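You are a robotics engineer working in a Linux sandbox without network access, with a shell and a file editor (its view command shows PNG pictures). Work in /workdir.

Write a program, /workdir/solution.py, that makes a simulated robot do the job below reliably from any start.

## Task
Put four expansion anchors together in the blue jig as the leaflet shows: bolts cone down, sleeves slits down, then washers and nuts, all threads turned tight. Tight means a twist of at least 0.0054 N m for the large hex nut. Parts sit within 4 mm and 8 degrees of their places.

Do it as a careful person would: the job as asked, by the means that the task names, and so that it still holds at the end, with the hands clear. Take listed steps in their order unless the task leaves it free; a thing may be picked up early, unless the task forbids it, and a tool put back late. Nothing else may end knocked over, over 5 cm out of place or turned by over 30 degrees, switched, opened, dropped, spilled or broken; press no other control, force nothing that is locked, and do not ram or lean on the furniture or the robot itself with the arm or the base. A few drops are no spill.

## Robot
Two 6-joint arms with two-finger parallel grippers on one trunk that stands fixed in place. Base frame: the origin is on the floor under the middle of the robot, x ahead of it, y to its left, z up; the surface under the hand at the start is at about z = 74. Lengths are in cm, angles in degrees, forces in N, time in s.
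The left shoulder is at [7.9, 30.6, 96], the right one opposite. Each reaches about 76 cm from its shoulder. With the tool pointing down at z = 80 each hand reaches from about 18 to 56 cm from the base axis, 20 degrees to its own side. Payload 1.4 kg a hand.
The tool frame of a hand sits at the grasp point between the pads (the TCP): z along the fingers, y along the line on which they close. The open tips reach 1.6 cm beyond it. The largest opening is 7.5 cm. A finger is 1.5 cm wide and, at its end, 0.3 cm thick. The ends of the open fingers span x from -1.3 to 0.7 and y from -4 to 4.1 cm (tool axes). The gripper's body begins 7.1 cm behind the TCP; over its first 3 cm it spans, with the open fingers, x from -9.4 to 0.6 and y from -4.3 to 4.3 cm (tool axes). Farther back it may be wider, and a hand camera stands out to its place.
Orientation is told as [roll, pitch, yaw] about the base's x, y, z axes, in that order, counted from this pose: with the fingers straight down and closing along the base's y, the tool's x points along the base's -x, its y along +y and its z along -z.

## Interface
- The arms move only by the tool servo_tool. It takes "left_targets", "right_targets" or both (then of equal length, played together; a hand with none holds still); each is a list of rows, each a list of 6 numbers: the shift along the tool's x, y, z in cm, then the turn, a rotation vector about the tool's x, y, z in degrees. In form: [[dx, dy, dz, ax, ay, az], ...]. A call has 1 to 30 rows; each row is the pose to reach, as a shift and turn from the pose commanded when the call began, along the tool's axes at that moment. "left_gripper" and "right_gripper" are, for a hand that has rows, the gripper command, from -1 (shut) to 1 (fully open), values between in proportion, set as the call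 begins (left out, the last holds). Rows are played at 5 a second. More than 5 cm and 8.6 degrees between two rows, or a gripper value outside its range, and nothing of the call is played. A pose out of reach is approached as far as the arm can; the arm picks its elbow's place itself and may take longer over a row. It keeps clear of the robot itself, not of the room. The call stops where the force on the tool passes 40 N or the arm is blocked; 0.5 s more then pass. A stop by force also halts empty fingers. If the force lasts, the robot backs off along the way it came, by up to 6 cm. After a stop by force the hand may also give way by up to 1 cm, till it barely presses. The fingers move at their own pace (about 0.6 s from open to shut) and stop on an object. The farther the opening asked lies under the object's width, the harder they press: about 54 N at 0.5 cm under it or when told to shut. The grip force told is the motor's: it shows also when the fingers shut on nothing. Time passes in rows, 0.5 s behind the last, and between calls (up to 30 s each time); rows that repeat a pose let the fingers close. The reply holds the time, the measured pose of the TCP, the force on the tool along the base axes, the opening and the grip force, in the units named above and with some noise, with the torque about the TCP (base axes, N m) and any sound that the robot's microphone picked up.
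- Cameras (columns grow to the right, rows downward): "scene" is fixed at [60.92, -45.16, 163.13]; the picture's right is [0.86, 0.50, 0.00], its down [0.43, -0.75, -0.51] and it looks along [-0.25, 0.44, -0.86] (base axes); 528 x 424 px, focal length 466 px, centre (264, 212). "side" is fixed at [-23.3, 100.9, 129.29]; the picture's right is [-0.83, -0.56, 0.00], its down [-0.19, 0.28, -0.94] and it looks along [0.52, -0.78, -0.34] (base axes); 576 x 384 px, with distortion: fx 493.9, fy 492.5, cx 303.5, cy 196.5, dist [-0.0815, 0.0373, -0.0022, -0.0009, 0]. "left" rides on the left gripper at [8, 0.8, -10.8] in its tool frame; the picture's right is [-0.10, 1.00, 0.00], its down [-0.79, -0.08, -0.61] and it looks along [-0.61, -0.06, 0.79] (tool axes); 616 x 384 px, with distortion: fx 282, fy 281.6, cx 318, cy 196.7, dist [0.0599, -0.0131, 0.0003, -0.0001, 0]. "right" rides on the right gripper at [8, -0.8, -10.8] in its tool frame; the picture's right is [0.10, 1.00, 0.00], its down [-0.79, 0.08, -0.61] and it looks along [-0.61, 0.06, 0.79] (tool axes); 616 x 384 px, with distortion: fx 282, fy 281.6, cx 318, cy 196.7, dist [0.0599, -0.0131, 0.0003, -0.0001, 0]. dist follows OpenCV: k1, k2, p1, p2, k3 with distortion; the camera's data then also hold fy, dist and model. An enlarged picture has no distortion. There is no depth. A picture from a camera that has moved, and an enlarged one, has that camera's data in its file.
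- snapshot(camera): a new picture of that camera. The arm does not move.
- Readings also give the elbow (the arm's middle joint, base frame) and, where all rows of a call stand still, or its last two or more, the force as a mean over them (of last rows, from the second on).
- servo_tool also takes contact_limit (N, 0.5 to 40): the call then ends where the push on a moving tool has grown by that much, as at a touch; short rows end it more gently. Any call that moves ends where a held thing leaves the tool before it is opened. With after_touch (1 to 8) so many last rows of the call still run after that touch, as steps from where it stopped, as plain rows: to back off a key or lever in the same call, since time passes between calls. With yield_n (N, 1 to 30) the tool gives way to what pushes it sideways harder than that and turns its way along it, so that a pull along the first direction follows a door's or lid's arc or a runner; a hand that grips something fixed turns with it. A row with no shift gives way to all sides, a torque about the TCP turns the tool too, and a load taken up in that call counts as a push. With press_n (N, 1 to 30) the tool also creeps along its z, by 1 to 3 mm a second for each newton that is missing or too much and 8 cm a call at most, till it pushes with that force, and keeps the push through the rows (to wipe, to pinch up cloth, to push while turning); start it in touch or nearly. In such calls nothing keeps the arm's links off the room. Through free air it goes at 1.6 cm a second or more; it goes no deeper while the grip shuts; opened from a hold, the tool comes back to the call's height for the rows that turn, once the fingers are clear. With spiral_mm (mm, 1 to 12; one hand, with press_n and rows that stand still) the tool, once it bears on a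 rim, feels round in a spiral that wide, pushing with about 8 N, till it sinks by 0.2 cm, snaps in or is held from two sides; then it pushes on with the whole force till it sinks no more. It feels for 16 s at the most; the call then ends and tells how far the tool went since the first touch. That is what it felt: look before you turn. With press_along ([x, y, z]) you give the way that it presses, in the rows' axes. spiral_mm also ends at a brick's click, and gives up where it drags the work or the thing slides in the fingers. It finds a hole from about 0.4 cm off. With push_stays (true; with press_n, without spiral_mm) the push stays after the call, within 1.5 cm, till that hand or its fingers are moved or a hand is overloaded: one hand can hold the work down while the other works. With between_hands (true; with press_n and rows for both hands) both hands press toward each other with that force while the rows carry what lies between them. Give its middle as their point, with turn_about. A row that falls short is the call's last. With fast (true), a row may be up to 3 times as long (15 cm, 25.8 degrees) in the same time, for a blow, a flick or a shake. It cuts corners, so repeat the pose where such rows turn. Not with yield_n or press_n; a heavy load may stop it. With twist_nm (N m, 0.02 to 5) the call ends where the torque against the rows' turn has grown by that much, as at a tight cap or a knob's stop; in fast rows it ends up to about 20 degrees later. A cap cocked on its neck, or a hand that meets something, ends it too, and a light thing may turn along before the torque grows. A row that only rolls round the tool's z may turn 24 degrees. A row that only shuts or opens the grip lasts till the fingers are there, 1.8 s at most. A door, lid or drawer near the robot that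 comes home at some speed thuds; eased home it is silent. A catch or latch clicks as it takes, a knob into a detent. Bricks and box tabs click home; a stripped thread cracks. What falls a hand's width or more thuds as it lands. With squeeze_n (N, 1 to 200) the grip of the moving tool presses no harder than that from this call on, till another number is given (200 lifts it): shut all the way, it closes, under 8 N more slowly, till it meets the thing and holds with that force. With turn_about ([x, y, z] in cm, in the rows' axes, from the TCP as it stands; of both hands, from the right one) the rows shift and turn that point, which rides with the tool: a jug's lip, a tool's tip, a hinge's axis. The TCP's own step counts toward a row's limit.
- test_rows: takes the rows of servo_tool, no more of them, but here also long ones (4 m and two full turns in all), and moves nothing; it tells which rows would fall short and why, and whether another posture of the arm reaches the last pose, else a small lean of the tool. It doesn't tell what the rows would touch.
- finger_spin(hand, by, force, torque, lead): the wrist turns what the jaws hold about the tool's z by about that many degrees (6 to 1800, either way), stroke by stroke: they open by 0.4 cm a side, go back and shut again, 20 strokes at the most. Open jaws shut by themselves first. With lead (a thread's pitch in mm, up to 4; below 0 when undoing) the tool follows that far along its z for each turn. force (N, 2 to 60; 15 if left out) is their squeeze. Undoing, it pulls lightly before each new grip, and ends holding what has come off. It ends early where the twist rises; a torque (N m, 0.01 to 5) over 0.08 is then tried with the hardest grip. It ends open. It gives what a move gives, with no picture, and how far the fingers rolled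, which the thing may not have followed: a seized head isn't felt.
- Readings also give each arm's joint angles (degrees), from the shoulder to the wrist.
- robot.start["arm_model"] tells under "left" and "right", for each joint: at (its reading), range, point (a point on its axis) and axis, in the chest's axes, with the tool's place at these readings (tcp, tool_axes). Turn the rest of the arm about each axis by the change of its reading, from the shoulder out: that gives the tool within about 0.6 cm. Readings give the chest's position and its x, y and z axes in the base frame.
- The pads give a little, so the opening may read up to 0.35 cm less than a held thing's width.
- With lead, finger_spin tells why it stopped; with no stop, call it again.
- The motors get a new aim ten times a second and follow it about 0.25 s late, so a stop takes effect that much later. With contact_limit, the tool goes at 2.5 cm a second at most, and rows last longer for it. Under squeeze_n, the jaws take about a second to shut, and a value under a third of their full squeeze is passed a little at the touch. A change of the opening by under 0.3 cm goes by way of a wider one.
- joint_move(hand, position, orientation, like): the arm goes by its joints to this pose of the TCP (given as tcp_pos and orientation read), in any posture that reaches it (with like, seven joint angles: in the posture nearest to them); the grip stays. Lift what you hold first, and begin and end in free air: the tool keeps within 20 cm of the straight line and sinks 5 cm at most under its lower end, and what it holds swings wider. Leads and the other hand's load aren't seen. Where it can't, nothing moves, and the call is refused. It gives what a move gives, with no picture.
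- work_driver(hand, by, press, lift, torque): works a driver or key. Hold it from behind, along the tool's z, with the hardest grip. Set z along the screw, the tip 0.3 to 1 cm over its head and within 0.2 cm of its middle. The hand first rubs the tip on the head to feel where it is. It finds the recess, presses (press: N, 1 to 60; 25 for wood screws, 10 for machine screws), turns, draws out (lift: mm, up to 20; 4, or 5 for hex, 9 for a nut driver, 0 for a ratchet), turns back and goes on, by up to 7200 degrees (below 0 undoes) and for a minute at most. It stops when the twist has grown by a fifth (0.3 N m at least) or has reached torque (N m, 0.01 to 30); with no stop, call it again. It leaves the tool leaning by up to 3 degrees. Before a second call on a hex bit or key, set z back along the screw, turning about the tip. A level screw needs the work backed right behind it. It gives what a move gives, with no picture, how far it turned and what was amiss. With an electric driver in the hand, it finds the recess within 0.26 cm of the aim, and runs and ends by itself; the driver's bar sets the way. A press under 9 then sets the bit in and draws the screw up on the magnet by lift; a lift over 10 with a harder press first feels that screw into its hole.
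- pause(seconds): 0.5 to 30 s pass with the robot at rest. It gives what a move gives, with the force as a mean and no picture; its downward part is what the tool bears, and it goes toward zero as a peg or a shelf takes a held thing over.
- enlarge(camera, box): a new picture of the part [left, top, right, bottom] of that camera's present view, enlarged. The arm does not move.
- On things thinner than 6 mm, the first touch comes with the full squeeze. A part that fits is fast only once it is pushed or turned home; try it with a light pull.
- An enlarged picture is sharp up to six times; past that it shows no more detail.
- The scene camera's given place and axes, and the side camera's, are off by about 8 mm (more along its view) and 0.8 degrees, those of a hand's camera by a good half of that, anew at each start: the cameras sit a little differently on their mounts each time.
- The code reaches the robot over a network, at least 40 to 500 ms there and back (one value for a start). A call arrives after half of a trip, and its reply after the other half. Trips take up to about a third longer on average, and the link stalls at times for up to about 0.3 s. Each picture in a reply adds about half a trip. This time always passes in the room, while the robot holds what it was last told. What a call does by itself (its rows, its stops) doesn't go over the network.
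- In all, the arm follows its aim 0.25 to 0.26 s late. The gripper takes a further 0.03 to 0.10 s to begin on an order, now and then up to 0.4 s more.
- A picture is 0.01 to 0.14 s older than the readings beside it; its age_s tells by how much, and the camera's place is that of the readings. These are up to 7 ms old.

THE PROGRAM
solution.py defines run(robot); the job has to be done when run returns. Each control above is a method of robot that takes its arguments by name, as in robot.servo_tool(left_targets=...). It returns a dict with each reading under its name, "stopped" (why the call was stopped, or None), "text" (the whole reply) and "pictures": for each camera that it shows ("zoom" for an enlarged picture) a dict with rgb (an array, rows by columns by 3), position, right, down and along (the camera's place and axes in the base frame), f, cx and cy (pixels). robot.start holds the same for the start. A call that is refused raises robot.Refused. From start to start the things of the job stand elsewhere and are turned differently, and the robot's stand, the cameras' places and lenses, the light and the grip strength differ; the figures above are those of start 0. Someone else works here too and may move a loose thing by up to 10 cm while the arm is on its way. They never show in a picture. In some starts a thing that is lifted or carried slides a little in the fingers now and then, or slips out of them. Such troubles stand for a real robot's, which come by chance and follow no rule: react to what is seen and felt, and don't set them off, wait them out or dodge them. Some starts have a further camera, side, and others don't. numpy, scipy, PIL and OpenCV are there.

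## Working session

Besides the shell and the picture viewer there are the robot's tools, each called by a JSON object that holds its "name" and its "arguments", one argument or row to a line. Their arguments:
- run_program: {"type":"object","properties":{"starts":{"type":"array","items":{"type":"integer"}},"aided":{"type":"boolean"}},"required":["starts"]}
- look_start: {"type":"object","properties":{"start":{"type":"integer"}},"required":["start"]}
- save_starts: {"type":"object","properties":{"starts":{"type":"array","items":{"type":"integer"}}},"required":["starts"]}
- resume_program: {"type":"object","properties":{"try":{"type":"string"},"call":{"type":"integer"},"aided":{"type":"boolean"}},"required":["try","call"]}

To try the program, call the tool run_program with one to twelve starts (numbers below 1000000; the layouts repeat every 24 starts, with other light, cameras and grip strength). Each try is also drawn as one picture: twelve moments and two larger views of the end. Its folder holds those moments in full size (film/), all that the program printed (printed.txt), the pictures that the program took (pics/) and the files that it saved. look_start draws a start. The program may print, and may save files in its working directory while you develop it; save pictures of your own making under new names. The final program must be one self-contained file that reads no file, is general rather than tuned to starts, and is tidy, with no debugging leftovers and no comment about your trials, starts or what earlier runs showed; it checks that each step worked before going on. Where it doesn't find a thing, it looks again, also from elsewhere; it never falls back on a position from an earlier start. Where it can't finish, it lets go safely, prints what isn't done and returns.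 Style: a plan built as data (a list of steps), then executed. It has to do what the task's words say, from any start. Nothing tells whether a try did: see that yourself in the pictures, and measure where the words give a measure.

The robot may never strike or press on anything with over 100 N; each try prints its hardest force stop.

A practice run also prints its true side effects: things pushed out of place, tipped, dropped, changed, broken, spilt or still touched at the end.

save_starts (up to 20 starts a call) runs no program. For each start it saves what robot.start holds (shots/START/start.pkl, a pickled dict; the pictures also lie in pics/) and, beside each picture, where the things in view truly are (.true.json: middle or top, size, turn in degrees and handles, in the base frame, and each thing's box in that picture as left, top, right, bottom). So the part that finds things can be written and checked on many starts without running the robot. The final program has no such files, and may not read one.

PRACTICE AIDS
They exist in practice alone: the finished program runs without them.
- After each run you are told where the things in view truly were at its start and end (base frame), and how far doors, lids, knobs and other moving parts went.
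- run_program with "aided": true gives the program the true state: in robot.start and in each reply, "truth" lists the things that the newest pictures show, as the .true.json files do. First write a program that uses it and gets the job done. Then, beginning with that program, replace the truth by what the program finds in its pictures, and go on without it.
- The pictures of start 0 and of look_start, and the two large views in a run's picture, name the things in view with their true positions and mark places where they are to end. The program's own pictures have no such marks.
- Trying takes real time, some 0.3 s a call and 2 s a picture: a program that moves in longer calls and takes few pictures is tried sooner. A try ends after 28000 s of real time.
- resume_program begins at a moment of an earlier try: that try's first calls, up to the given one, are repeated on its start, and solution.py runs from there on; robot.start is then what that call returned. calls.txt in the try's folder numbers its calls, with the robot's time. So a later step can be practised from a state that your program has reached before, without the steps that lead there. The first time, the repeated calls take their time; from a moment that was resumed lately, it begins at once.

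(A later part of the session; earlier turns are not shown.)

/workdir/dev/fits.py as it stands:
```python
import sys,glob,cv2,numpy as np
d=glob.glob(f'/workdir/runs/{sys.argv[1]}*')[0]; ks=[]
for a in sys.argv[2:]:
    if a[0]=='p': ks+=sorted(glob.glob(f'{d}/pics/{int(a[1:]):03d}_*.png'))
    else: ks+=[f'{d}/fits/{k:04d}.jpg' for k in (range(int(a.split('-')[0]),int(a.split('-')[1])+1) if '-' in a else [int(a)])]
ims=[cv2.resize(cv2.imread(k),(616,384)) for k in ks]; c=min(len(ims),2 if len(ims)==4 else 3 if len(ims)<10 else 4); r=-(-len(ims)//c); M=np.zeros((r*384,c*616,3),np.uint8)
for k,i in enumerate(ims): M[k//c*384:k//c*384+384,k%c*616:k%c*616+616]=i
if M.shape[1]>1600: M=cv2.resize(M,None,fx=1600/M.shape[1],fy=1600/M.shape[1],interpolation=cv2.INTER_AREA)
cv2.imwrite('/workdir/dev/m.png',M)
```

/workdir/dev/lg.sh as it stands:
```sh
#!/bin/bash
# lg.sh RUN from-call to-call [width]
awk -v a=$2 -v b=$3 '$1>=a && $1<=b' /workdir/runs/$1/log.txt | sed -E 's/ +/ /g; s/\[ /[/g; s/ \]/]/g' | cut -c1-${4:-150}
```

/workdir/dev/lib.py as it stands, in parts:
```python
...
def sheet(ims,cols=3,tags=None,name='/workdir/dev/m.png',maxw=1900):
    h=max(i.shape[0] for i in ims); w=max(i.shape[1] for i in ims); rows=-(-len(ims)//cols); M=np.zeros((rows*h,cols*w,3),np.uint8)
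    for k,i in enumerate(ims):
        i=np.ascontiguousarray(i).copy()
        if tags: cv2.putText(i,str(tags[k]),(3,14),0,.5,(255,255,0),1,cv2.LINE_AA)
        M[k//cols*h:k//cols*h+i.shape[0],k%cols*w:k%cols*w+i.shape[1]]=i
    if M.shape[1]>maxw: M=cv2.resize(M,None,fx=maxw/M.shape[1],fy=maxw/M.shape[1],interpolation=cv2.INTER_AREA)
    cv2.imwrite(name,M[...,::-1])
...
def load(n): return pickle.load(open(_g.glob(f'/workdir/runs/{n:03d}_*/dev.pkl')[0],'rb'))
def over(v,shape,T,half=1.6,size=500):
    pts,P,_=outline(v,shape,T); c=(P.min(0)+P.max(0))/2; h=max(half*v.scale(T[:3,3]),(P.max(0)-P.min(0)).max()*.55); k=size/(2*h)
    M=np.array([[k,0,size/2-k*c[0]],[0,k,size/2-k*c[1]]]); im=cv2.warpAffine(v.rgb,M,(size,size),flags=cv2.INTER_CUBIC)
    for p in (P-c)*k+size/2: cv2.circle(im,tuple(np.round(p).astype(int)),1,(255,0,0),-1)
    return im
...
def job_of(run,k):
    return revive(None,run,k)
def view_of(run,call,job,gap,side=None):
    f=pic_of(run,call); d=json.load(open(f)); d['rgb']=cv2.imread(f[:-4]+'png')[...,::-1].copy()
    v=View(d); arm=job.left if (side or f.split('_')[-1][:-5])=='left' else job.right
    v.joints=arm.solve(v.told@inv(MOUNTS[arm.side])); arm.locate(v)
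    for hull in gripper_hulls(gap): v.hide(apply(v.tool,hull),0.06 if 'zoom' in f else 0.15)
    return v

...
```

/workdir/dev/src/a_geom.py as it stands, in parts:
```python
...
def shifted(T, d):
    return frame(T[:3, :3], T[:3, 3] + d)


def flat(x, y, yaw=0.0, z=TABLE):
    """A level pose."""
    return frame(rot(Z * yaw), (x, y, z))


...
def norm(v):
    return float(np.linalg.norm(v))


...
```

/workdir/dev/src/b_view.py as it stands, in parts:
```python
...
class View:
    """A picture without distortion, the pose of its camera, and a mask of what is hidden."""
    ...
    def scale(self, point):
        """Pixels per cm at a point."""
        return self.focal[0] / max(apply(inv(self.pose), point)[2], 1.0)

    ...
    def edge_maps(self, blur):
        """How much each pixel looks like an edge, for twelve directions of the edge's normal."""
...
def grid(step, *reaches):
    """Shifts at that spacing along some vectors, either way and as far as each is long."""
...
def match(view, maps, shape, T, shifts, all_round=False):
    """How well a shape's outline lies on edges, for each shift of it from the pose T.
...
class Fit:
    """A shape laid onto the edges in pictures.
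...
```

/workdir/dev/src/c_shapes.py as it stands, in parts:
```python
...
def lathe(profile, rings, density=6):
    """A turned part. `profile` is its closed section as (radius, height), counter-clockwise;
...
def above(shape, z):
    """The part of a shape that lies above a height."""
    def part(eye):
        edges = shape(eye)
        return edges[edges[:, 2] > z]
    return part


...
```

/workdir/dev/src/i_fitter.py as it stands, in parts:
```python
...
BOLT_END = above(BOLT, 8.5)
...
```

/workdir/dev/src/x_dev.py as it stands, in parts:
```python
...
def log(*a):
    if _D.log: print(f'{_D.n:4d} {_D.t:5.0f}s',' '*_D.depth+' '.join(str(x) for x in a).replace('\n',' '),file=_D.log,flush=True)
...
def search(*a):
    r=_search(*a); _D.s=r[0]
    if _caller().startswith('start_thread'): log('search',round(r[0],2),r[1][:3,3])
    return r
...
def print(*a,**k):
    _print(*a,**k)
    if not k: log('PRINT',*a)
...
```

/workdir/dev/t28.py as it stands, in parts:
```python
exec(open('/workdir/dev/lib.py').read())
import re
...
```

View /workdir/runs/024_start8/film.png

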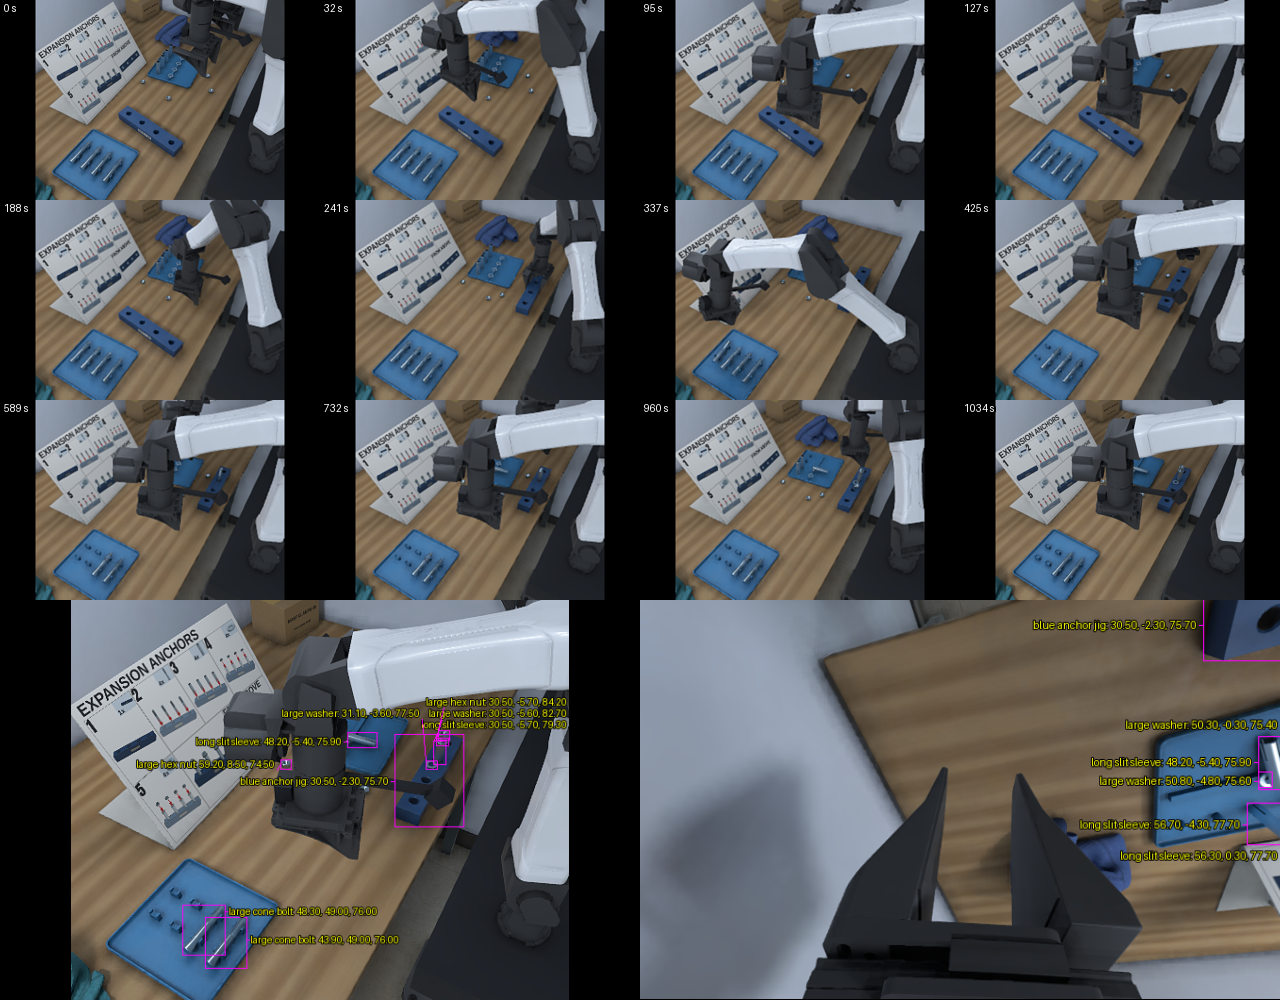

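```bash
cd /workdir; bash dev/lg.sh 024_start8 264 390 200 | grep -v "line<descend\|scan$\|fly right" | cut -c1-200 | head -120
```

```text
 264 651s TRUTH [([43.9, 49.0, 76.0], 90, 0.0), ([48.3, 49.0, 76.0], 90, 0.0), ([30.5, -5.6, 79.3], 0, -124.0), ([-25.2, -38.2, 0.7], 92, 137.0)]
 264 651s ===== step 3 ('fit', 'sleeve', 1) real 1102 cpu 157
 264 651s pick sleeve@[57.44 -13.89 77.7] 1
 264 651s choose -> grasp(right [56.81 -14.06 80.63]h15l30 gap 3.2 cost 0.5)
 264 651s fly left [28. 39. 98.]h20l-0
 267 663s fit#91 best_fit<examine 0.82 n121 at [57.32 -13.86 74.14] yaw 5 tilt 0.0 s0.51
 267 663s choose -> grasp(right [56.68 -14.03 80.37]h15l30 gap 3.2 cost 0.2)
 270 667s fit#92 best_fit<examine 0.90 n127 at [57.35 -13.81 74.05] yaw 5 tilt 0.2 s0.56
 274 674s grip 0.0 -> 1.46 at [56.72 -13.95 80.27] lag [-0.09 0.06 -0.41]
 275 676s . line<pick 4 to [56.71 -13.98 83.28] off [-0.35 -0.06 -0.99] 0.5deg F [-0.4 -0.2 -1.] g1.46 
 277 682s . line<fit 5 to [47.19 -8.16 85.99] off [0.13 0.12 0.35] 0.6deg F [2.2 1. 0.5] g1.46 
 277 682s PRINT DROP sleeve at [46.75 -8.21 83.41]
 277 682s DROP sleeve at [46.75 -8.21 83.41]
 278 683s grip 2.6 -> 2.61 at [47.13 -8.08 86.11] lag [0. 0. 0.]
 279 684s . line<fit 2 to [47.13 -8.08 88.11] off [-0.05 -0.02 -0.15] 0.2deg F [1.9 0.1 0.1] g2.61 
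 280 686s grip 0.0 -> 0.00 at [47. -8.13 87.92] lag [0. 0. 0.]
 280 686s PRINT fit sleeve 1: the sleeve slipped out of the fingers
 281 688s . line<recover 2 to [47. -8.13 88.] off [-0. 0.02 -0.19] 0.2deg F [0.7 1. 0.7] g0.00 
 281 688s hunt sleeve [47. -8.13 87.92] (0, 70)
 283 690s scan 0.23[39.75 -3. 74.] 0.22[43.25 -9. 74.4]
 284 690s fit#93 best_fit<examine 0.23 n115 at [39.78 -3.11 74.02] yaw -0 tilt 0.2 s0.16
 285 690s fit#94 best_fit<examine 0.31 n106 at [43.03 -9.18 74.41] yaw -0 tilt 0.0 s0.13
 285 690s scan 0.30[45.4 -6.63 75.2] 0.22[60.25 -17.05 75.2]
 286 690s fit#95 best_fit<examine 0.68 n82 at [44.76 -7.21 75.19] yaw 112 tilt 89.9 s0.38
 286 690s fit#96 best_fit<examine 0.93 n83 at [45.22 -6.76 74.56] yaw 84 tilt 74.9 s0.40
 286 690s slits_at_origin -> True
 286 690s PRINT FOUND sleeve [48.24 -5.76 75.42] tilt 75 yaw 18
 286 690s FOUND sleeve [48.24 -5.76 75.42] tilt 75 yaw 18
 286 690s TRUTH [([56.3, 0.3, 77.7], 0, -85.0), ([56.7, -4.3, 77.7], 0, -65.0), ([57.1, -8.9, 77.7], 0, -45.0), ([48.3, -5.6, 75.9], 77, 10.0)]
 286 690s pick sleeve@[56.91 -9.28 77.7] 1
 286 690s choose -> grasp(right [56.27 -9.45 80.63]h15l30 gap 3.2 cost 0.5)
 288 699s fit#97 best_fit<examine 0.75 n121 at [56.96 -9.5 74.17] yaw 5 tilt 0.1 s0.54
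 288 699s choose -> grasp(right [56.32 -9.68 80.4]h15l30 gap 3.2 cost 0.2)
 291 704s fit#98 best_fit<examine 0.88 n129 at [56.97 -9.47 74.07] yaw 5 tilt 0.1 s0.56
 295 711s grip 0.0 -> 1.51 at [56.25 -9.66 80.14] lag [0.02 -0.22 -0.35]
 296 712s . line<pick 4 to [56.33 -9.64 83.29] off [-0.25 -0. -0.95] 0.6deg F [-0.7 -0.6 -1.] g1.51 
 298 717s fit#99 refit<see 0.95 n139 at [30.3 -2.32 77.32] yaw 91 tilt 0.4 s0.41
 299 717s fit#100 held_fit<feel 0.98 n89 at [30.48 -6.01 85.72] yaw 45 tilt 1.2 s0.46
 299 717s felt True shift [0.02 0.02 -0.04] turn [-0.2 0.64 0.12] at [2.41 0.02 5.6]
 300 717s fit#101 bolt_end<aim 0.94 n34 at [30.29 -5.73 74.8] yaw 91 tilt 0.0 s0.70
 300 717s aim -> ([29.84 -6.36 89.84]h55l31, [30.3 -2.32 77.4]h-89l-0)
 301 720s . line<fit 3 to [29.99 -6.36 90.84] off [0.03 -0.03 0.08] 0.2deg F [-0.5 0.2 -0.7] g1.50 
 301 720s PRINT DROP sleeve at [30.46 -5.76 88.17]
 301 720s DROP sleeve at [30.46 -5.76 88.17]
 302 722s grip 2.6 -> 2.60 at [30.02 -6.42 90.9] lag [0. 0. 0.]
 303 724s . line<fit 2 to [30.02 -6.42 92.9] off [0.03 -0.01 -0.28] 0.2deg F [-0.7 -0.8 -0.8] g2.60 
 304 726s grip 0.0 -> 0.00 at [30.05 -6.51 92.7] lag [0. 0. 0.]
 304 726s PRINT fit sleeve 1: the sleeve slipped out of the fingers
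 305 727s . line<recover 2 to [30.05 -6.51 92.7] off [0.05 -0. 0.05] 0.0deg F [-0.3 -0.1 -1.3] g0.00 
 308 730s fit#102 refit<see 0.89 n237 at [30.32 -2.54 77.21] yaw 91 tilt 0.5 s0.56
 309 730s fit#103 bolt_end<seated 1.00 n30 at [30.27 -5.89 74.8] yaw 91 tilt 0.0 s0.74
 309 730s fit#104 presence<seated 0.73 n41 at [30.27 -5.9 75.97] yaw -0 tilt 0.0 s0.40
 309 730s seated -> True
 309 730s shows -> True
 309 730s hunt sleeve [30.05 -6.51 92.7] (0, 70)
 309 730s TRUTH [([56.3, 0.3, 77.7], 0, -85.0), ([56.7, -4.3, 77.7], 0, -65.0), ([30.5, -5.6, 79.3], 0, 24.0), ([48.2, -5.4, 75.9], 78, -37.0)]
 309 730s ===== step 4 ('fit', 'washer', 1) real 1246 cpu 167
 309 730s pick washer@[51.39 -14.62 75.38] 1
 309 730s choose -> grasp(right [51.39 -14.94 76.52]h90l-0 gap 4.0 cost 0.4)
 311 738s fit#105 best_fit<examine 0.66 n76 at [51.35 -14.56 75.06] yaw 5 tilt 0.1 s0.51
 311 738s fit#106 best_fit<examine 0.75 n149 at [51.34 -14.52 75.01] yaw 5 tilt 0.2 s0.56
 311 738s choose -> grasp(right [51.34 -14.85 76.28]h90l-0 gap 4.0 cost 0.1)
 314 744s fit#107 best_fit<examine 0.70 n76 at [51.27 -14.38 74.9] yaw 5 tilt 0.1 s0.59
 314 744s fit#108 best_fit<examine 0.90 n149 at [51.27 -14.37 74.9] yaw 5 tilt 0.1 s0.62
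 318 751s grip 0.0 -> 2.25 at [51.23 -14.75 76.15] lag [-0.06 -0.02 -0.28]
 319 753s . line<pick 4 to [51.27 -14.69 79.17] off [-0.15 -0.1 -0.56] 0.4deg F [0. -0.1 -0.5] g2.25 
 320 755s . line<fit 4 to [50.22 -14.79 77.42] off [-0.18 -0.14 -0.61] 0.4deg F [0. 0.7 -0.3] g2.25 
 320 755s PRINT DROP washer at [50.03 -14.56 75.54]
 320 755s DROP washer at [50.03 -14.56 75.54]
 321 757s grip 3.4 -> 3.43 at [50.04 -14.93 76.82] lag [-0.06 -0.02 -0.28]
 322 758s . line<fit 2 to [50.04 -14.93 78.82] off [-0.13 -0.08 -0.61] 0.2deg F [0.6 -0.5 0.2] g3.43 
 323 760s grip 0.0 -> 0.01 at [49.91 -15.03 78.4] lag [-0.06 -0.02 -0.28]
 323 760s PRINT fit washer 1: the washer slipped out of the fingers
 324 763s . line<recover 7 to [49.91 -15.03 86.4] off [-0.1 -0.03 -0.53] 0.3deg F [-2.4 -2.3 -0.7] g0.01 
 324 763s hunt washer [49.91 -15.03 78.4] (0, 70)
 326 767s scan 0.55[50.25 -14.75 74.4]
 327 767s fit#109 best_fit<examine 0.26 n76 at [50.41 -14.62 75.26] yaw 5 tilt 0.0 s0.12
 327 767s fit#110 best_fit<examine 0.29 n148 at [50.66 -14.66 75.22] yaw 5 tilt 0.0 s0.12
 328 767s fit#111 best_fit<examine 0.48 n77 at [50.38 -14.81 74.4] yaw 0 tilt 0.0 s0.43
 328 767s fit#112 best_fit<examine 0.35 n150 at [50.24 -14.85 74.44] yaw -0 tilt 0.0 s0.39
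 328 767s fit#113 best_fit<examine 0.87 n75 at [50.26 -14.89 74.68] yaw 0 tilt 28.3 s0.60
 328 767s fit#114 best_fit<examine 0.70 n150 at [50.25 -14.88 74.7] yaw 1 tilt 28.6 s0.60
 328 767s PRINT FOUND washer [50.2 -14.89 74.79] tilt 28 yaw -176
 328 767s FOUND washer [50.2 -14.89 74.79] tilt 28 yaw -176
 328 767s TRUTH [([50.3, -0.3, 75.4], 0, -85.0), ([50.8, -4.8, 75.6], 13, -86.0), ([51.1, -9.4, 75.4], 0, -85.0), ([50.4, -14.3, 75.1], 28, -85.0)]
 328 767s pick washer@[50.2 -14.89 74.79] 1
 328 767s choose -> grasp(right [49.45 -14.94 76.26]h4l15 gap 4.0 cost 2.3)
 330 774s fit#115 best_fit<examine 0.91 n74 at [50.14 -14.71 74.65] yaw -9 tilt 28.5 s0.61
 330 774s fit#116 best_fit<examine 0.75 n150 at [50.13 -14.7 74.67] yaw -8 tilt 28.8 s0.59
 331 774s fit#117 refit<see 0.95 n74 at [50.72 -7.56 73.87] yaw 5 tilt 0.4 s0.38
 331 774s choose -> grasp(right [49.35 -14.84 76.23]h10l15 gap 4.0 cost 2.6)
 334 779s fit#118 best_fit<examine 0.97 n75 at [50.13 -14.62 74.61] yaw -6 tilt 28.6 s0.62
 334 779s fit#119 best_fit<examine 0.89 n149 at [50.12 -14.62 74.63] yaw -5 tilt 28.4 s0.59
 338 786s grip 0.0 -> 2.27 at [49.21 -14.82 75.97] lag [-0.17 0.03 -0.34]
 339 788s . line<pick 4 to [49.33 -14.76 79.19] off [-0.26 -0.12 -0.72] 0.4deg F [0.4 1. 0.] g2.27 
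 341 792s fit#120 refit<see 0.95 n201 at [30.22 -2.55 77.21] yaw 91 tilt 0.7 s0.49
 342 792s fit#121 held_fit<feel 0.75 n61 at [31.52 -6.15 86.75] yaw -60 tilt 0.3 s0.44
 342 792s fit#122 held_fit<feel 0.81 n129 at [31.47 -6.14 86.91] yaw -60 tilt 0.8 s0.49
 342 792s felt True shift [-0.06 -0.01 -0.19] turn [-0.23 -0.65 -0.06] at [-0.48 -0.02 1.54]
 343 792s fit#123 bolt_end<aim 0.73 n30 at [30.23 -5.92 74.8] yaw 91 tilt 0.0 s0.44
 343 792s aim -> ([30.03 -5.97 85.39]h-41l-13, [30.22 -2.55 77.4]h-89l-0)
 344 797s . line<fit 5 to [30.03 -4.37 86.39] off [0.2 -0.03 0.14] 0.4deg F [1.3 0.6 0.8] g2.27 
 344 797s PRINT DROP washer at [30.44 -4.35 85.06]
 344 797s DROP washer at [30.44 -4.35 85.06]
 345 798s grip 3.4 -> 3.36 at [30.18 -4.44 86.44] lag [0. 0. 0.]
 346 800s . line<fit 2 to [30.18 -4.44 88.44] off [0.09 -0.01 -0.26] 0.4deg F [-0.1 0.1 -0.3] g3.36 
 347 802s grip 0.0 -> 0.00 at [30.27 -4.43 88.39] lag [0. 0. 0.]
 347 802s PRINT fit washer 1: the washer slipped out of the fingers
 348 804s . line<recover 2 to [30.27 -4.43 88.39] off [0. 0. 0.] 0.0deg F [-0.4 -0.5 -0.5] g0.00 
 351 809s fit#124 refit<see 0.91 n238 at [30.33 -2.54 77.23] yaw 91 tilt 0.5 s0.56
 352 809s fit#125 bolt_end<seated 1.00 n30 at [30.29 -5.88 74.8] yaw 91 tilt 0.0 s0.75
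 352 809s fit#126 presence<seated 0.33 n61 at [30.22 -5.98 82.57] yaw -0 tilt 0.0 s0.19
 352 809s fit#127 presence<seated 0.34 n108 at [30.23 -5.96 82.57] yaw -0 tilt 0.0 s0.21
 352 809s seated -> False
 352 809s shows -> False
 352 809s hunt washer [30.27 -4.43 88.39] (0, 70)
 356 818s scan 0.47[30.75 -3.75 77.4]
 357 818s fit#128 best_fit<examine 0.84 n77 at [30.86 -3.75 77.38] yaw 0 tilt 0.0 s0.61
 357 818s fit#129 best_fit<examine 0.65 n150 at [30.85 -3.73 77.39] yaw 0 tilt 0.0 s0.58
 357 818s PRINT FOUND washer [30.86 -3.75 77.51] tilt 0 yaw 0
```

```bash
cd /workdir; grep "=====" runs/024_start7/log.txt; bash dev/lg.sh 024_start7 236 301 200 | grep -v "line<descend\|scan$" | cut -c1-200 | head -90
```

```text
   0     0s ===== step 0 ('survey',) real 0 cpu 1
  65   158s ===== step 1 ('fetch_jig',) real 276 cpu 40
  96   235s ===== step 2 ('fit', 'bolt', 1) real 410 cpu 52
 197   457s ===== step 3 ('fit', 'sleeve', 1) real 797 cpu 108
 301   660s ===== step 99 ('withdraw',) real 1179 cpu 177
 236 529s grip 0.0 -> 0.01 at [25.54 -6.05 92.96] lag [0. 0. 0.]
 236 529s PRINT fit sleeve 1: the sleeve slipped out of the fingers
 237 530s . line<recover 2 to [25.54 -6.05 92.96] off [0.02 -0.01 0.04] 0.0deg F [0.4 0.7 -0.5] g0.01 
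 237 530s fly right [24.43 -6.14 92.15]h52l-0 0.40
 240 535s fit#81 refit<see 0.89 n233 at [25.13 -2.29 77.32] yaw 91 tilt 0.5 s0.55
 241 535s fit#82 bolt_end<seated 0.20 n30 at [24.61 -6.44 74.8] yaw 91 tilt 0.0 s0.13
 241 535s seated -> False
 241 535s shows -> False
 241 535s hunt sleeve [25.54 -6.05 92.96] (0, 70)
 241 535s fly right [24.21 -7.68 88.33]h51l-0 0.40
 243 538s scan 0.32[34.5 -6.25 74.]
 244 538s fit#83 best_fit<examine 0.23 n120 at [34.46 -6.33 74.01] yaw -0 tilt 0.0 s0.15
 244 538s scan 0.24[32.95 -2.75 74.8]
 245 538s fit#84 best_fit<examine 0.35 n118 at [33.21 -2.85 74.8] yaw 92 tilt 90.1 s0.25
 245 538s fit#85 best_fit<examine 0.44 n112 at [32.2 -2.86 74.73] yaw 48 tilt 65.4 s0.31
 245 538s fly right [26.63 -7.86 88.33]h121l-0 0.40
 247 546s scan 0.26[27.75 -3.5 74.] 0.22[26.75 -5.5 77.4]
 248 546s fit#86 best_fit<examine 0.18 n111 at [27.82 -2.53 74.] yaw 0 tilt 0.1 s0.13
 249 546s fit#87 best_fit<examine 0.34 n86 at [26.76 -5.46 77.39] yaw -0 tilt 0.1 s0.14
 249 546s scan 0.22[22.25 -3.07 78.2]
 250 546s fit#88 best_fit<examine 0.38 n80 at [21.89 -2.62 78.18] yaw 105 tilt 89.8 s0.23
 250 546s fit#89 best_fit<examine 0.45 n110 at [21.95 -2.25 79.21] yaw 104 tilt 99.3 s0.24
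 250 546s fly right [27.74 -0.7 88.33]h53l-0 0.40
 252 555s scan 0.31[34.75 -7. 74.] 0.22[49.25 -8.5 74.4]
 253 555s fit#90 best_fit<examine 0.22 n107 at [34.67 -7.1 74.] yaw -0 tilt 0.0 s0.20
 254 555s fit#91 best_fit<examine 0.32 n133 at [49.61 -8.5 74.4] yaw -0 tilt 0.1 s0.18
 254 555s scan 0.26[37.5 -8.3 75.2] 0.21[58.57 -11. 74.8]
 255 555s fit#92 best_fit<examine 0.41 n112 at [37.5 -9.08 75.16] yaw 178 tilt 89.9 s0.26
 255 555s fit#93 best_fit<examine 0.48 n153 at [37.69 -8.25 74.65] yaw 155 tilt 75.1 s0.38
 256 555s fit#94 best_fit<examine 0.54 n136 at [58.25 -10.95 74.77] yaw -175 tilt 89.7 s0.30
 256 555s fit#95 best_fit<examine 0.16 n128 at [57.3 -11.56 74.96] yaw 174 tilt 84.8 s0.24
 256 555s fly right [26.95 -24.53 88.33]h15l-0 0.40
 258 564s scan 0.36[43.75 -34.5 74.] 0.31[36.25 3. 74.]
 259 564s fit#96 best_fit<examine 0.14 n132 at [43.61 -34.42 73.99] yaw -0 tilt 0.0 s0.15
 260 564s fit#97 best_fit<examine 0.18 n141 at [36.26 3.92 73.99] yaw -0 tilt 0.1 s0.11
 260 564s scan 0.27[33.97 6.13 74.8] 0.22[28.89 4.35 74.8]
 261 564s fit#98 best_fit<examine 0.38 n104 at [34.04 5.54 74.81] yaw 124 tilt 90.0 s0.32
 261 564s fit#99 best_fit<examine 0.41 n112 at [33.22 6.73 74.86] yaw 109 tilt 80.8 s0.30
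 262 564s fit#100 best_fit<examine 0.23 n108 at [29.61 3.07 74.81] yaw 126 tilt 90.1 s0.28
 262 564s fit#101 best_fit<examine 0.31 n122 at [29.37 2.89 74.81] yaw 90 tilt 74.1 s0.29
 262 564s fly right [41.8 -1.54 87.9]h38l8 0.40
 264 574s fly right [42.91 -24.32 88.33]h9l-0 0.40
 266 580s fly right [53.27 -2.86 86.23]h30l24 0.40
 268 586s fly right [54.05 -24.66 87.2]h6l16 0.40
 270 591s fly right [28. -39. 98.]h-20l-0
 271 598s fly left [26.92 26.36 88.33]h-10l-0 0.40
 273 601s fly left [42.9 26.22 88.33]h-6l-0 0.40
 275 606s fly left [54.03 26.44 87.2]h-4l16 0.40
 277 610s fly left [27.44 49.57 88.33]h42l-0 0.40
 279 617s fly left [43.14 50. 88.33]h28l-0 0.40
 281 622s scan 0.28[52.5 66. 74.]
 282 622s fit#102 best_fit<examine 0.27 n131 at [52.58 65.84 74.02] yaw -0 tilt 0.1 s0.15
 282 622s scan 0.22[47.5 56.7 74.8] 0.21[57.68 71.75 74.8]
 283 622s fit#103 best_fit<examine 0.35 n125 at [49.1 56.76 74.8] yaw -165 tilt 90.3 s0.21
 283 622s fit#104 best_fit<examine 0.39 n126 at [47. 56.27 74.59] yaw 150 tilt 70.2 s0.28
 284 622s fit#105 best_fit<examine 0.36 n76 at [57.63 71.29 74.84] yaw 169 tilt 90.3 s0.23
 284 622s fit#106 best_fit<examine 0.41 n68 at [55.88 70.31 77.41] yaw -160 tilt 112.7 s0.27
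 284 622s fly left [54.42 48.83 87.2]h21l16 0.40
 286 630s TRUTH [([52.9, -5.4, 77.7], 0, -92.0), ([52.8, -10.0, 77.7], 0, -72.0), ([27.9, -8.0, 85.9], 36, 69.0), ([44.0, -13.0, 75.7], 81, -64.0)]
 286 630s pick sleeve@[44.04 -13.63 75.53] 1
 286 630s choose -> grasp(right [44.04 -13.42 76.85]h25l29 gap 3.2 cost 3.9)
 286 630s fly left [28. 39. 98.]h20l-0
 287 638s fly right [44.04 -13.42 83.34]h25l29 3.20
 289 642s fit#107 best_fit<examine 0.74 n85 at [40.23 -14.73 74.51] yaw 79 tilt 72.0 s0.41
 289 642s fit#108 best_fit<examine 0.94 n98 at [40.37 -14.69 75.07] yaw 91 tilt 80.4 s0.45
 289 642s slits_at_origin -> True
 290 642s fit#109 refit<see 0.88 n99 at [46.38 -12.78 74.05] yaw -2 tilt 0.6 s0.48
 290 642s choose -> grasp(right [43.42 -13.39 76.6]h36l36 gap 3.2 cost 2.7)
 290 642s fly right [43.42 -13.39 82.76]h36l36 3.20
 292 647s fit#110 best_fit<examine 0.88 n112 at [40.36 -14.67 75.1] yaw 93 tilt 81.3 s0.46
 292 647s slits_at_origin -> True
 293 647s fit#111 refit<see 0.90 n98 at [46.4 -12.81 74.03] yaw -2 tilt 0.5 s0.47
 293 647s choose -> grasp(right [43.43 -13.37 76.56]h36l36 gap 3.2 cost 2.6)
 296 652s fit#112 best_fit<examine 0.83 n104 at [40.4 -14.63 75.12] yaw 94 tilt 82.2 s0.44
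 296 652s slits_at_origin -> True
 300 658s grip 0.0 -> 1.49 at [43.44 -13.38 76.51] lag [0.01 -0.1 -0.21]
 301 660s . line<pick 4 to [43.47 -13.33 79.53] off [-0.23 -0.3 -0.6] 0.5deg F [0.4 -0.1 0.3] g1.49 
 301 660s set_down right
 301 660s PRINT fit sleeve 1: there is no free spot for the sleeve
 301 660s set_down right
 301 660s PRINT fit sleeve 1: there is no free spot for the sleeve
 301 660s set_down right
 301 660s PRINT fit sleeve 1: there is no free spot for the sleeve
 301 660s set_down right
 301 660s PRINT fit sleeve 1: there is no free spot for the sleeve
 301 660s set_down right
 301 660s PRINT fit sleeve 1: there is no free spot for the sleeve
 301 660s set_down right
 301 660s PRINT fit sleeve 1: there is no free spot for the sleeve
 301 660s ===== step 99 ('withdraw',) real 1179 cpu 177
```

```bash
cd /workdir; bash dev/lg.sh 024_start8 358 462 200 | grep  "seated\|PRINT\|shows\|lower ->\|start_thread ->\|choose\|scan [0-9]" | cut -c1-160; python3 dev/fits.py 024_start8 84 88 96 113 $(grep "seated" runs/024_start8/log.txt | awk '$1>358 && $1<380' | grep -o "fit#[0-9]*" | cut -c5- | head -5)
```

```text
 360 832s choose -> grasp(right [50.81 -9.59 76.31]h-75l-0 gap 4.0 cost 0.2)
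 376 859s lower -> 0.73
 377 861s lower -> 1.33
 380 864s fit#138 bolt_end<seated 0.68 n34 at [31.25 -5.88 74.8] yaw 91 tilt 0.0 s0.35
 380 864s fit#139 presence<seated 0.26 n46 at [31.33 -5.92 82.57] yaw 0 tilt 0.0 s0.12
 380 864s fit#140 presence<seated 0.23 n82 at [31.27 -5.92 82.56] yaw -0 tilt 0.0 s0.11
 380 864s seated -> False
 380 864s PRINT fit washer 1: the washer does not sit in its place
 386 873s fit#142 bolt_end<seated 0.97 n30 at [30.27 -5.88 74.8] yaw 91 tilt 0.0 s0.68
 386 873s fit#143 presence<seated 0.64 n56 at [30.17 -5.8 82.56] yaw 0 tilt 0.0 s0.44
 386 873s fit#144 presence<seated 0.82 n97 at [30.21 -5.81 82.57] yaw -0 tilt 0.0 s0.44
 386 873s seated -> True
 386 873s shows -> True
 386 873s choose -> grasp(right [36.44 -9.53 75.72]h19l-0 gap 3.5 cost 0.3)
 388 882s choose -> grasp(right [35.99 -9.69 75.6]h19l-0 gap 3.5 cost 0.0)
 398 901s PRINT DROP nut at [36.54 -9.51 81.26]
 401 906s PRINT fit nut 1: the nut slipped out of the fingers
 406 911s fit#148 find_nut<shows 0.43 n138 at [29.83 -6.26 83.52] yaw 16 tilt 0.3 s0.31
 406 911s fit#149 find_nut<shows 0.43 n138 at [29.95 -6.12 83.14] yaw 12 tilt 0.1 s0.31
 406 911s fit#150 find_nut<shows 0.41 n138 at [30.17 -5.94 82.51] yaw 11 tilt 0.2 s0.31
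 406 911s shows -> False
 408 916s scan 0.65[36. -9.75 74.]
 409 916s PRINT FOUND nut [35.95 -9.81 74.4] tilt 0 yaw 0
 409 916s choose -> grasp(left [35.64 -9.92 75.7]h19l-0 gap 3.5 cost 0.2)
 412 932s choose -> grasp(left [35.48 -9.78 75.74]h19l-0 gap 3.5 cost 0.1)
 425 954s PRINT DROP nut at [30.06 -4. 84.96]
 428 959s PRINT fit nut 1: the nut slipped out of the fingers
 433 965s fit#158 find_nut<shows 0.31 n138 at [29.63 -5.34 83.55] yaw 49 tilt 0.1 s0.26
 433 965s fit#159 find_nut<shows 0.37 n138 at [29.74 -5.52 83.02] yaw 49 tilt 0.1 s0.26
 433 965s fit#160 find_nut<shows 0.35 n138 at [29.83 -5.71 82.54] yaw 48 tilt 0.1 s0.26
 433 965s shows -> False
 436 978s scan 0.44[29.5 -1.5 77.4]
 437 978s PRINT FOUND nut [29.58 -1.53 77.88] tilt 0 yaw 0
 437 978s choose -> grasp(right [29.65 -1.85 79.18]h102l-0 gap 3.5 cost 0.5)
 439 989s choose -> grasp(right [29.55 -1.76 79.14]h102l-0 gap 3.5 cost 0.1)
 455 1015s lower -> 0.14
 459 1025s lower -> 0.20
 459 1025s start_thread -> True
 462 1033s PRINT All four anchors are together and tight.
 462 1033s PRINT calls 462 sim 1033 real 1822 cpu 221
```

View /workdir/dev/m.png

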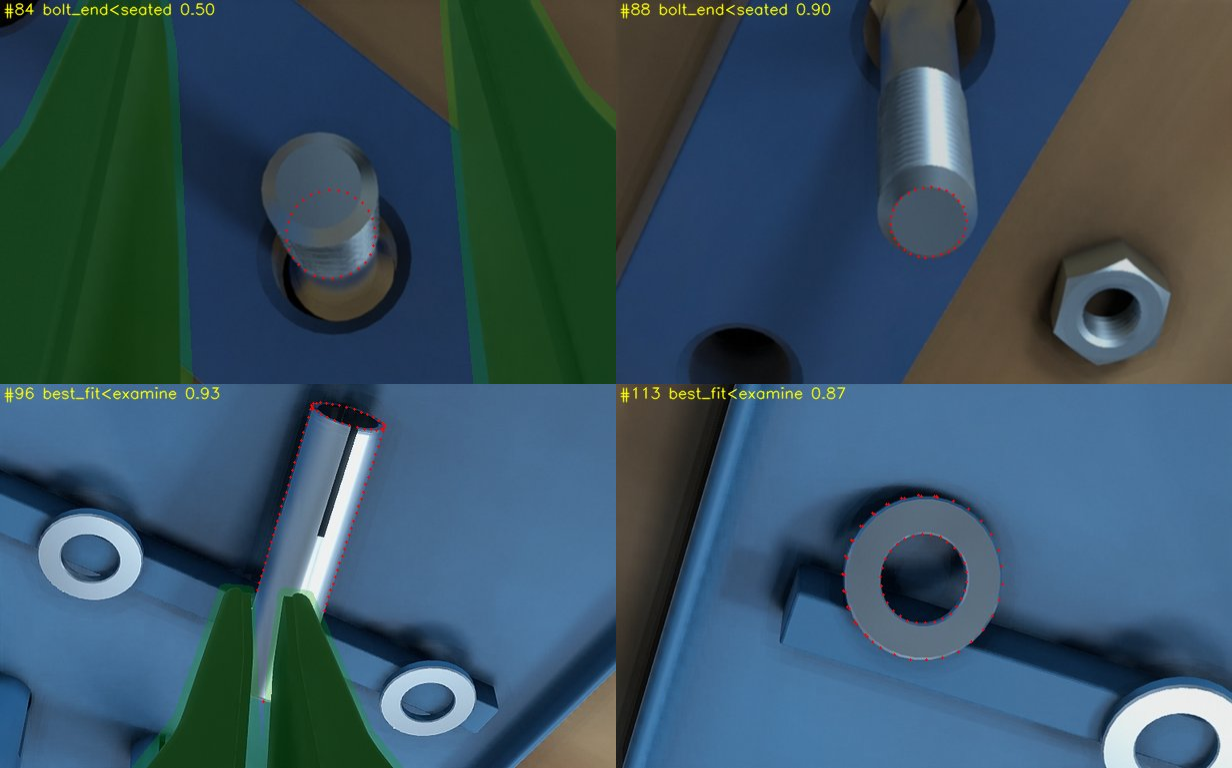

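```bash
cd /workdir; cat > dev/t32.py <<'E'
exec(open('/workdir/dev/lib.py').read())
import re
PROF=[(0, 0), (0.78, 0), (0.78, 0.12), (0.545, 2.0), (0.545, 5.45), (0.575, 5.46), (0.58, 8.6), (0.6, 8.7), (0.45, 9), (0, 9)]
items=[]
for run in('022_start28','022_start27','023_start5','023_start6','024_start7','024_start8'):
  step=0; gap=0; side='left'
  for l in open(f'/workdir/runs/{run}/log.txt'):
    m=re.search(r'===== step (\d+) \((.*)\)',l)
    if m: step=int(m[1]); what=eval('('+m[2]+')')
    m=re.search(r'(?:fly|release|put) (left|right)',l)
    if m: side=m[1]
    m=re.search(r' g(\d\.\d\d)|grip \S+ -> (\S+)',l)
    if m: gap=float(m[1] or m[2])
    m=re.search(r'fly .* (\d\.\d\d)$',l)
    if m: gap=float(m[1])
    m=re.search(r'fit#(\d+) bolt_end<(\w+) (\S+) n\d+ at \[(.*?)\]',l)
    if m:
        call=int(l.split()[0]); job=job_of(run,step); v=view_of(run,call,job,gap,side)
        items.append((run,call,int(m[1]),m[2],float(m[3]),np.array(m[4].split(),float),v,what))
pickle.dump([(a,b,c,d,e,f,{k:x for k,x in v.__dict__.items() if k!='image'},w) for a,b,c,d,e,f,v,w in items],open('/workdir/dev/ends.pkl','wb'))
print(len(items))
E
python3 dev/t32.py; cat > dev/t33.py <<'E'
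exec(open('/workdir/dev/lib.py').read())
PROF=[(0, 0), (0.78, 0), (0.78, 0.12), (0.545, 2.0), (0.545, 5.45), (0.575, 5.46), (0.58, 8.6), (0.6, 8.7), (0.45, 9), (0, 9)]
NEW=above(lathe(PROF,[(0.6,8.7),(0.45,9)]),8.5)
items=[]
for a,b,c,d,e,f,vv,w in pickle.load(open('/workdir/dev/ends.pkl','rb')):
    v=View.__new__(View); v.__dict__.update(vv); v.image=cv2.GaussianBlur(v.rgb.astype(np.float32),(0,0),.8); items.append((a,b,c,d,e,f,v,w))
ims=[];tags=[]
for run,call,k,who,sc,at,v,what in items:
    T=flat(*at[:2],0,at[2])
    if (run,k)==('024_start8',138): T=flat(30.4,-5.8,0,74.8)
    res=[]
    for shape in(BOLT_END,NEW):
        maps=v.edge_maps(max(1,.04*v.scale(T[:3,3]+9*Z)*0+.04*v.scale(T[:3,3]))); sh=grid(.04,.9*X,.9*Y); s=match(v,maps,shape,T,sh)
        far=np.linalg.norm(sh-sh[s.argmax()],axis=1)>.2
        f=Fit(v,shape,shifted(T,sh[s.argmax()]),[0.1, 0.1, 0, 0.3, 0.3, 0.03]); res.append((s.max(),s[far].max(),f.score,f.place))
    d=norm((res[0][3]-res[1][3])[:2])
    flag=d>.04 or res[1][2]<.75 or res[1][0]<1.3*res[1][1] or res[0][0]<1.3*res[0][1]
    if flag:
        print(run,k,who,what[1],sc,*[f'| {r[0]:.2f}/{r[1]:.2f} fit {r[2]:.2f}' for r in res],f'd {d:.2f}')
        ims.append(over(v,NEW,f.pose,1.3,230)); tags.append(f'{run[-2:]} {k} {f.score:.2f}')
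sheet(ims,8,tags)
E
python3 dev/t33.py
```

```text
86
022_start28 64 seated bolt 1.0 | 0.45/0.36 fit 1.00 | 0.48/0.26 fit 0.97 d 0.01
022_start28 71 seated bolt 1.0 | 0.41/0.36 fit 1.00 | 0.46/0.25 fit 1.00 d 0.01
022_start28 78 seated bolt 0.97 | 0.41/0.33 fit 0.97 | 0.47/0.25 fit 0.97 d 0.02
022_start27 58 seated bolt 1.0 | 0.34/0.32 fit 1.00 | 0.43/0.26 fit 1.00 d 0.00
022_start27 65 seated bolt 0.97 | 0.35/0.31 fit 0.97 | 0.41/0.21 fit 0.95 d 0.01
022_start27 72 seated bolt 0.93 | 0.36/0.29 fit 0.97 | 0.38/0.22 fit 0.95 d 0.01
022_start27 110 seated washer 0.88 | 0.34/0.26 fit 0.84 | 0.34/0.27 fit 0.86 d 0.00
022_start27 125 aim washer 0.97 | 0.42/0.33 fit 0.97 | 0.39/0.24 fit 0.90 d 0.01
022_start27 157 aim nut 0.94 | 0.39/0.24 fit 1.00 | 0.36/0.29 fit 0.94 d 0.00
023_start5 96 aim washer 0.91 | 0.40/0.32 fit 0.91 | 0.43/0.24 fit 0.88 d 0.01
024_start7 61 seated bolt 0.12 | 0.10/0.09 fit 0.09 | 0.06/0.06 fit 0.07 d 0.03
024_start7 63 seated bolt 0.13 | 0.08/0.08 fit 0.10 | 0.06/0.06 fit 0.05 d 1.15
024_start7 70 seated bolt 0.93 | 0.37/0.34 fit 0.93 | 0.43/0.26 fit 0.97 d 0.02
024_start7 82 seated sleeve 0.2 | 0.20/0.18 fit 0.63 | 0.17/0.16 fit 0.37 d 1.45
024_start8 75 seated bolt 0.13 | 0.11/0.10 fit 0.17 | 0.08/0.07 fit 0.11 d 0.13
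024_start8 77 seated bolt 0.12 | 0.09/0.09 fit 0.09 | 0.07/0.07 fit 0.08 d 0.92
024_start8 84 seated bolt 0.5 | 0.29/0.27 fit 0.50 | 0.34/0.24 fit 0.90 d 0.52
024_start8 86 seated bolt 0.12 | 0.16/0.11 fit 0.28 | 0.13/0.08 fit 0.21 d 0.00
024_start8 90 seated bolt 0.12 | 0.09/0.09 fit 0.10 | 0.07/0.07 fit 0.08 d 1.10
024_start8 103 seated sleeve 1.0 | 0.77/0.29 fit 1.00 | 0.59/0.27 fit 0.73 d 0.03
024_start8 125 seated washer 1.0 | 0.77/0.39 fit 1.00 | 0.58/0.29 fit 0.68 d 0.03
024_start8 137 aim washer 0.94 | 0.35/0.34 fit 0.50 | 0.39/0.25 fit 0.92 d 0.77
024_start8 138 seated washer 0.68 | 0.36/0.35 fit 0.74 | 0.35/0.29 fit 0.77 d 0.94
024_start8 156 aim nut 0.75 | 0.30/0.23 fit 0.75 | 0.31/0.20 fit 0.90 d 0.02
024_start8 166 aim nut 0.78 | 0.46/0.25 fit 0.88 | 0.38/0.24 fit 0.74 d 0.00
```

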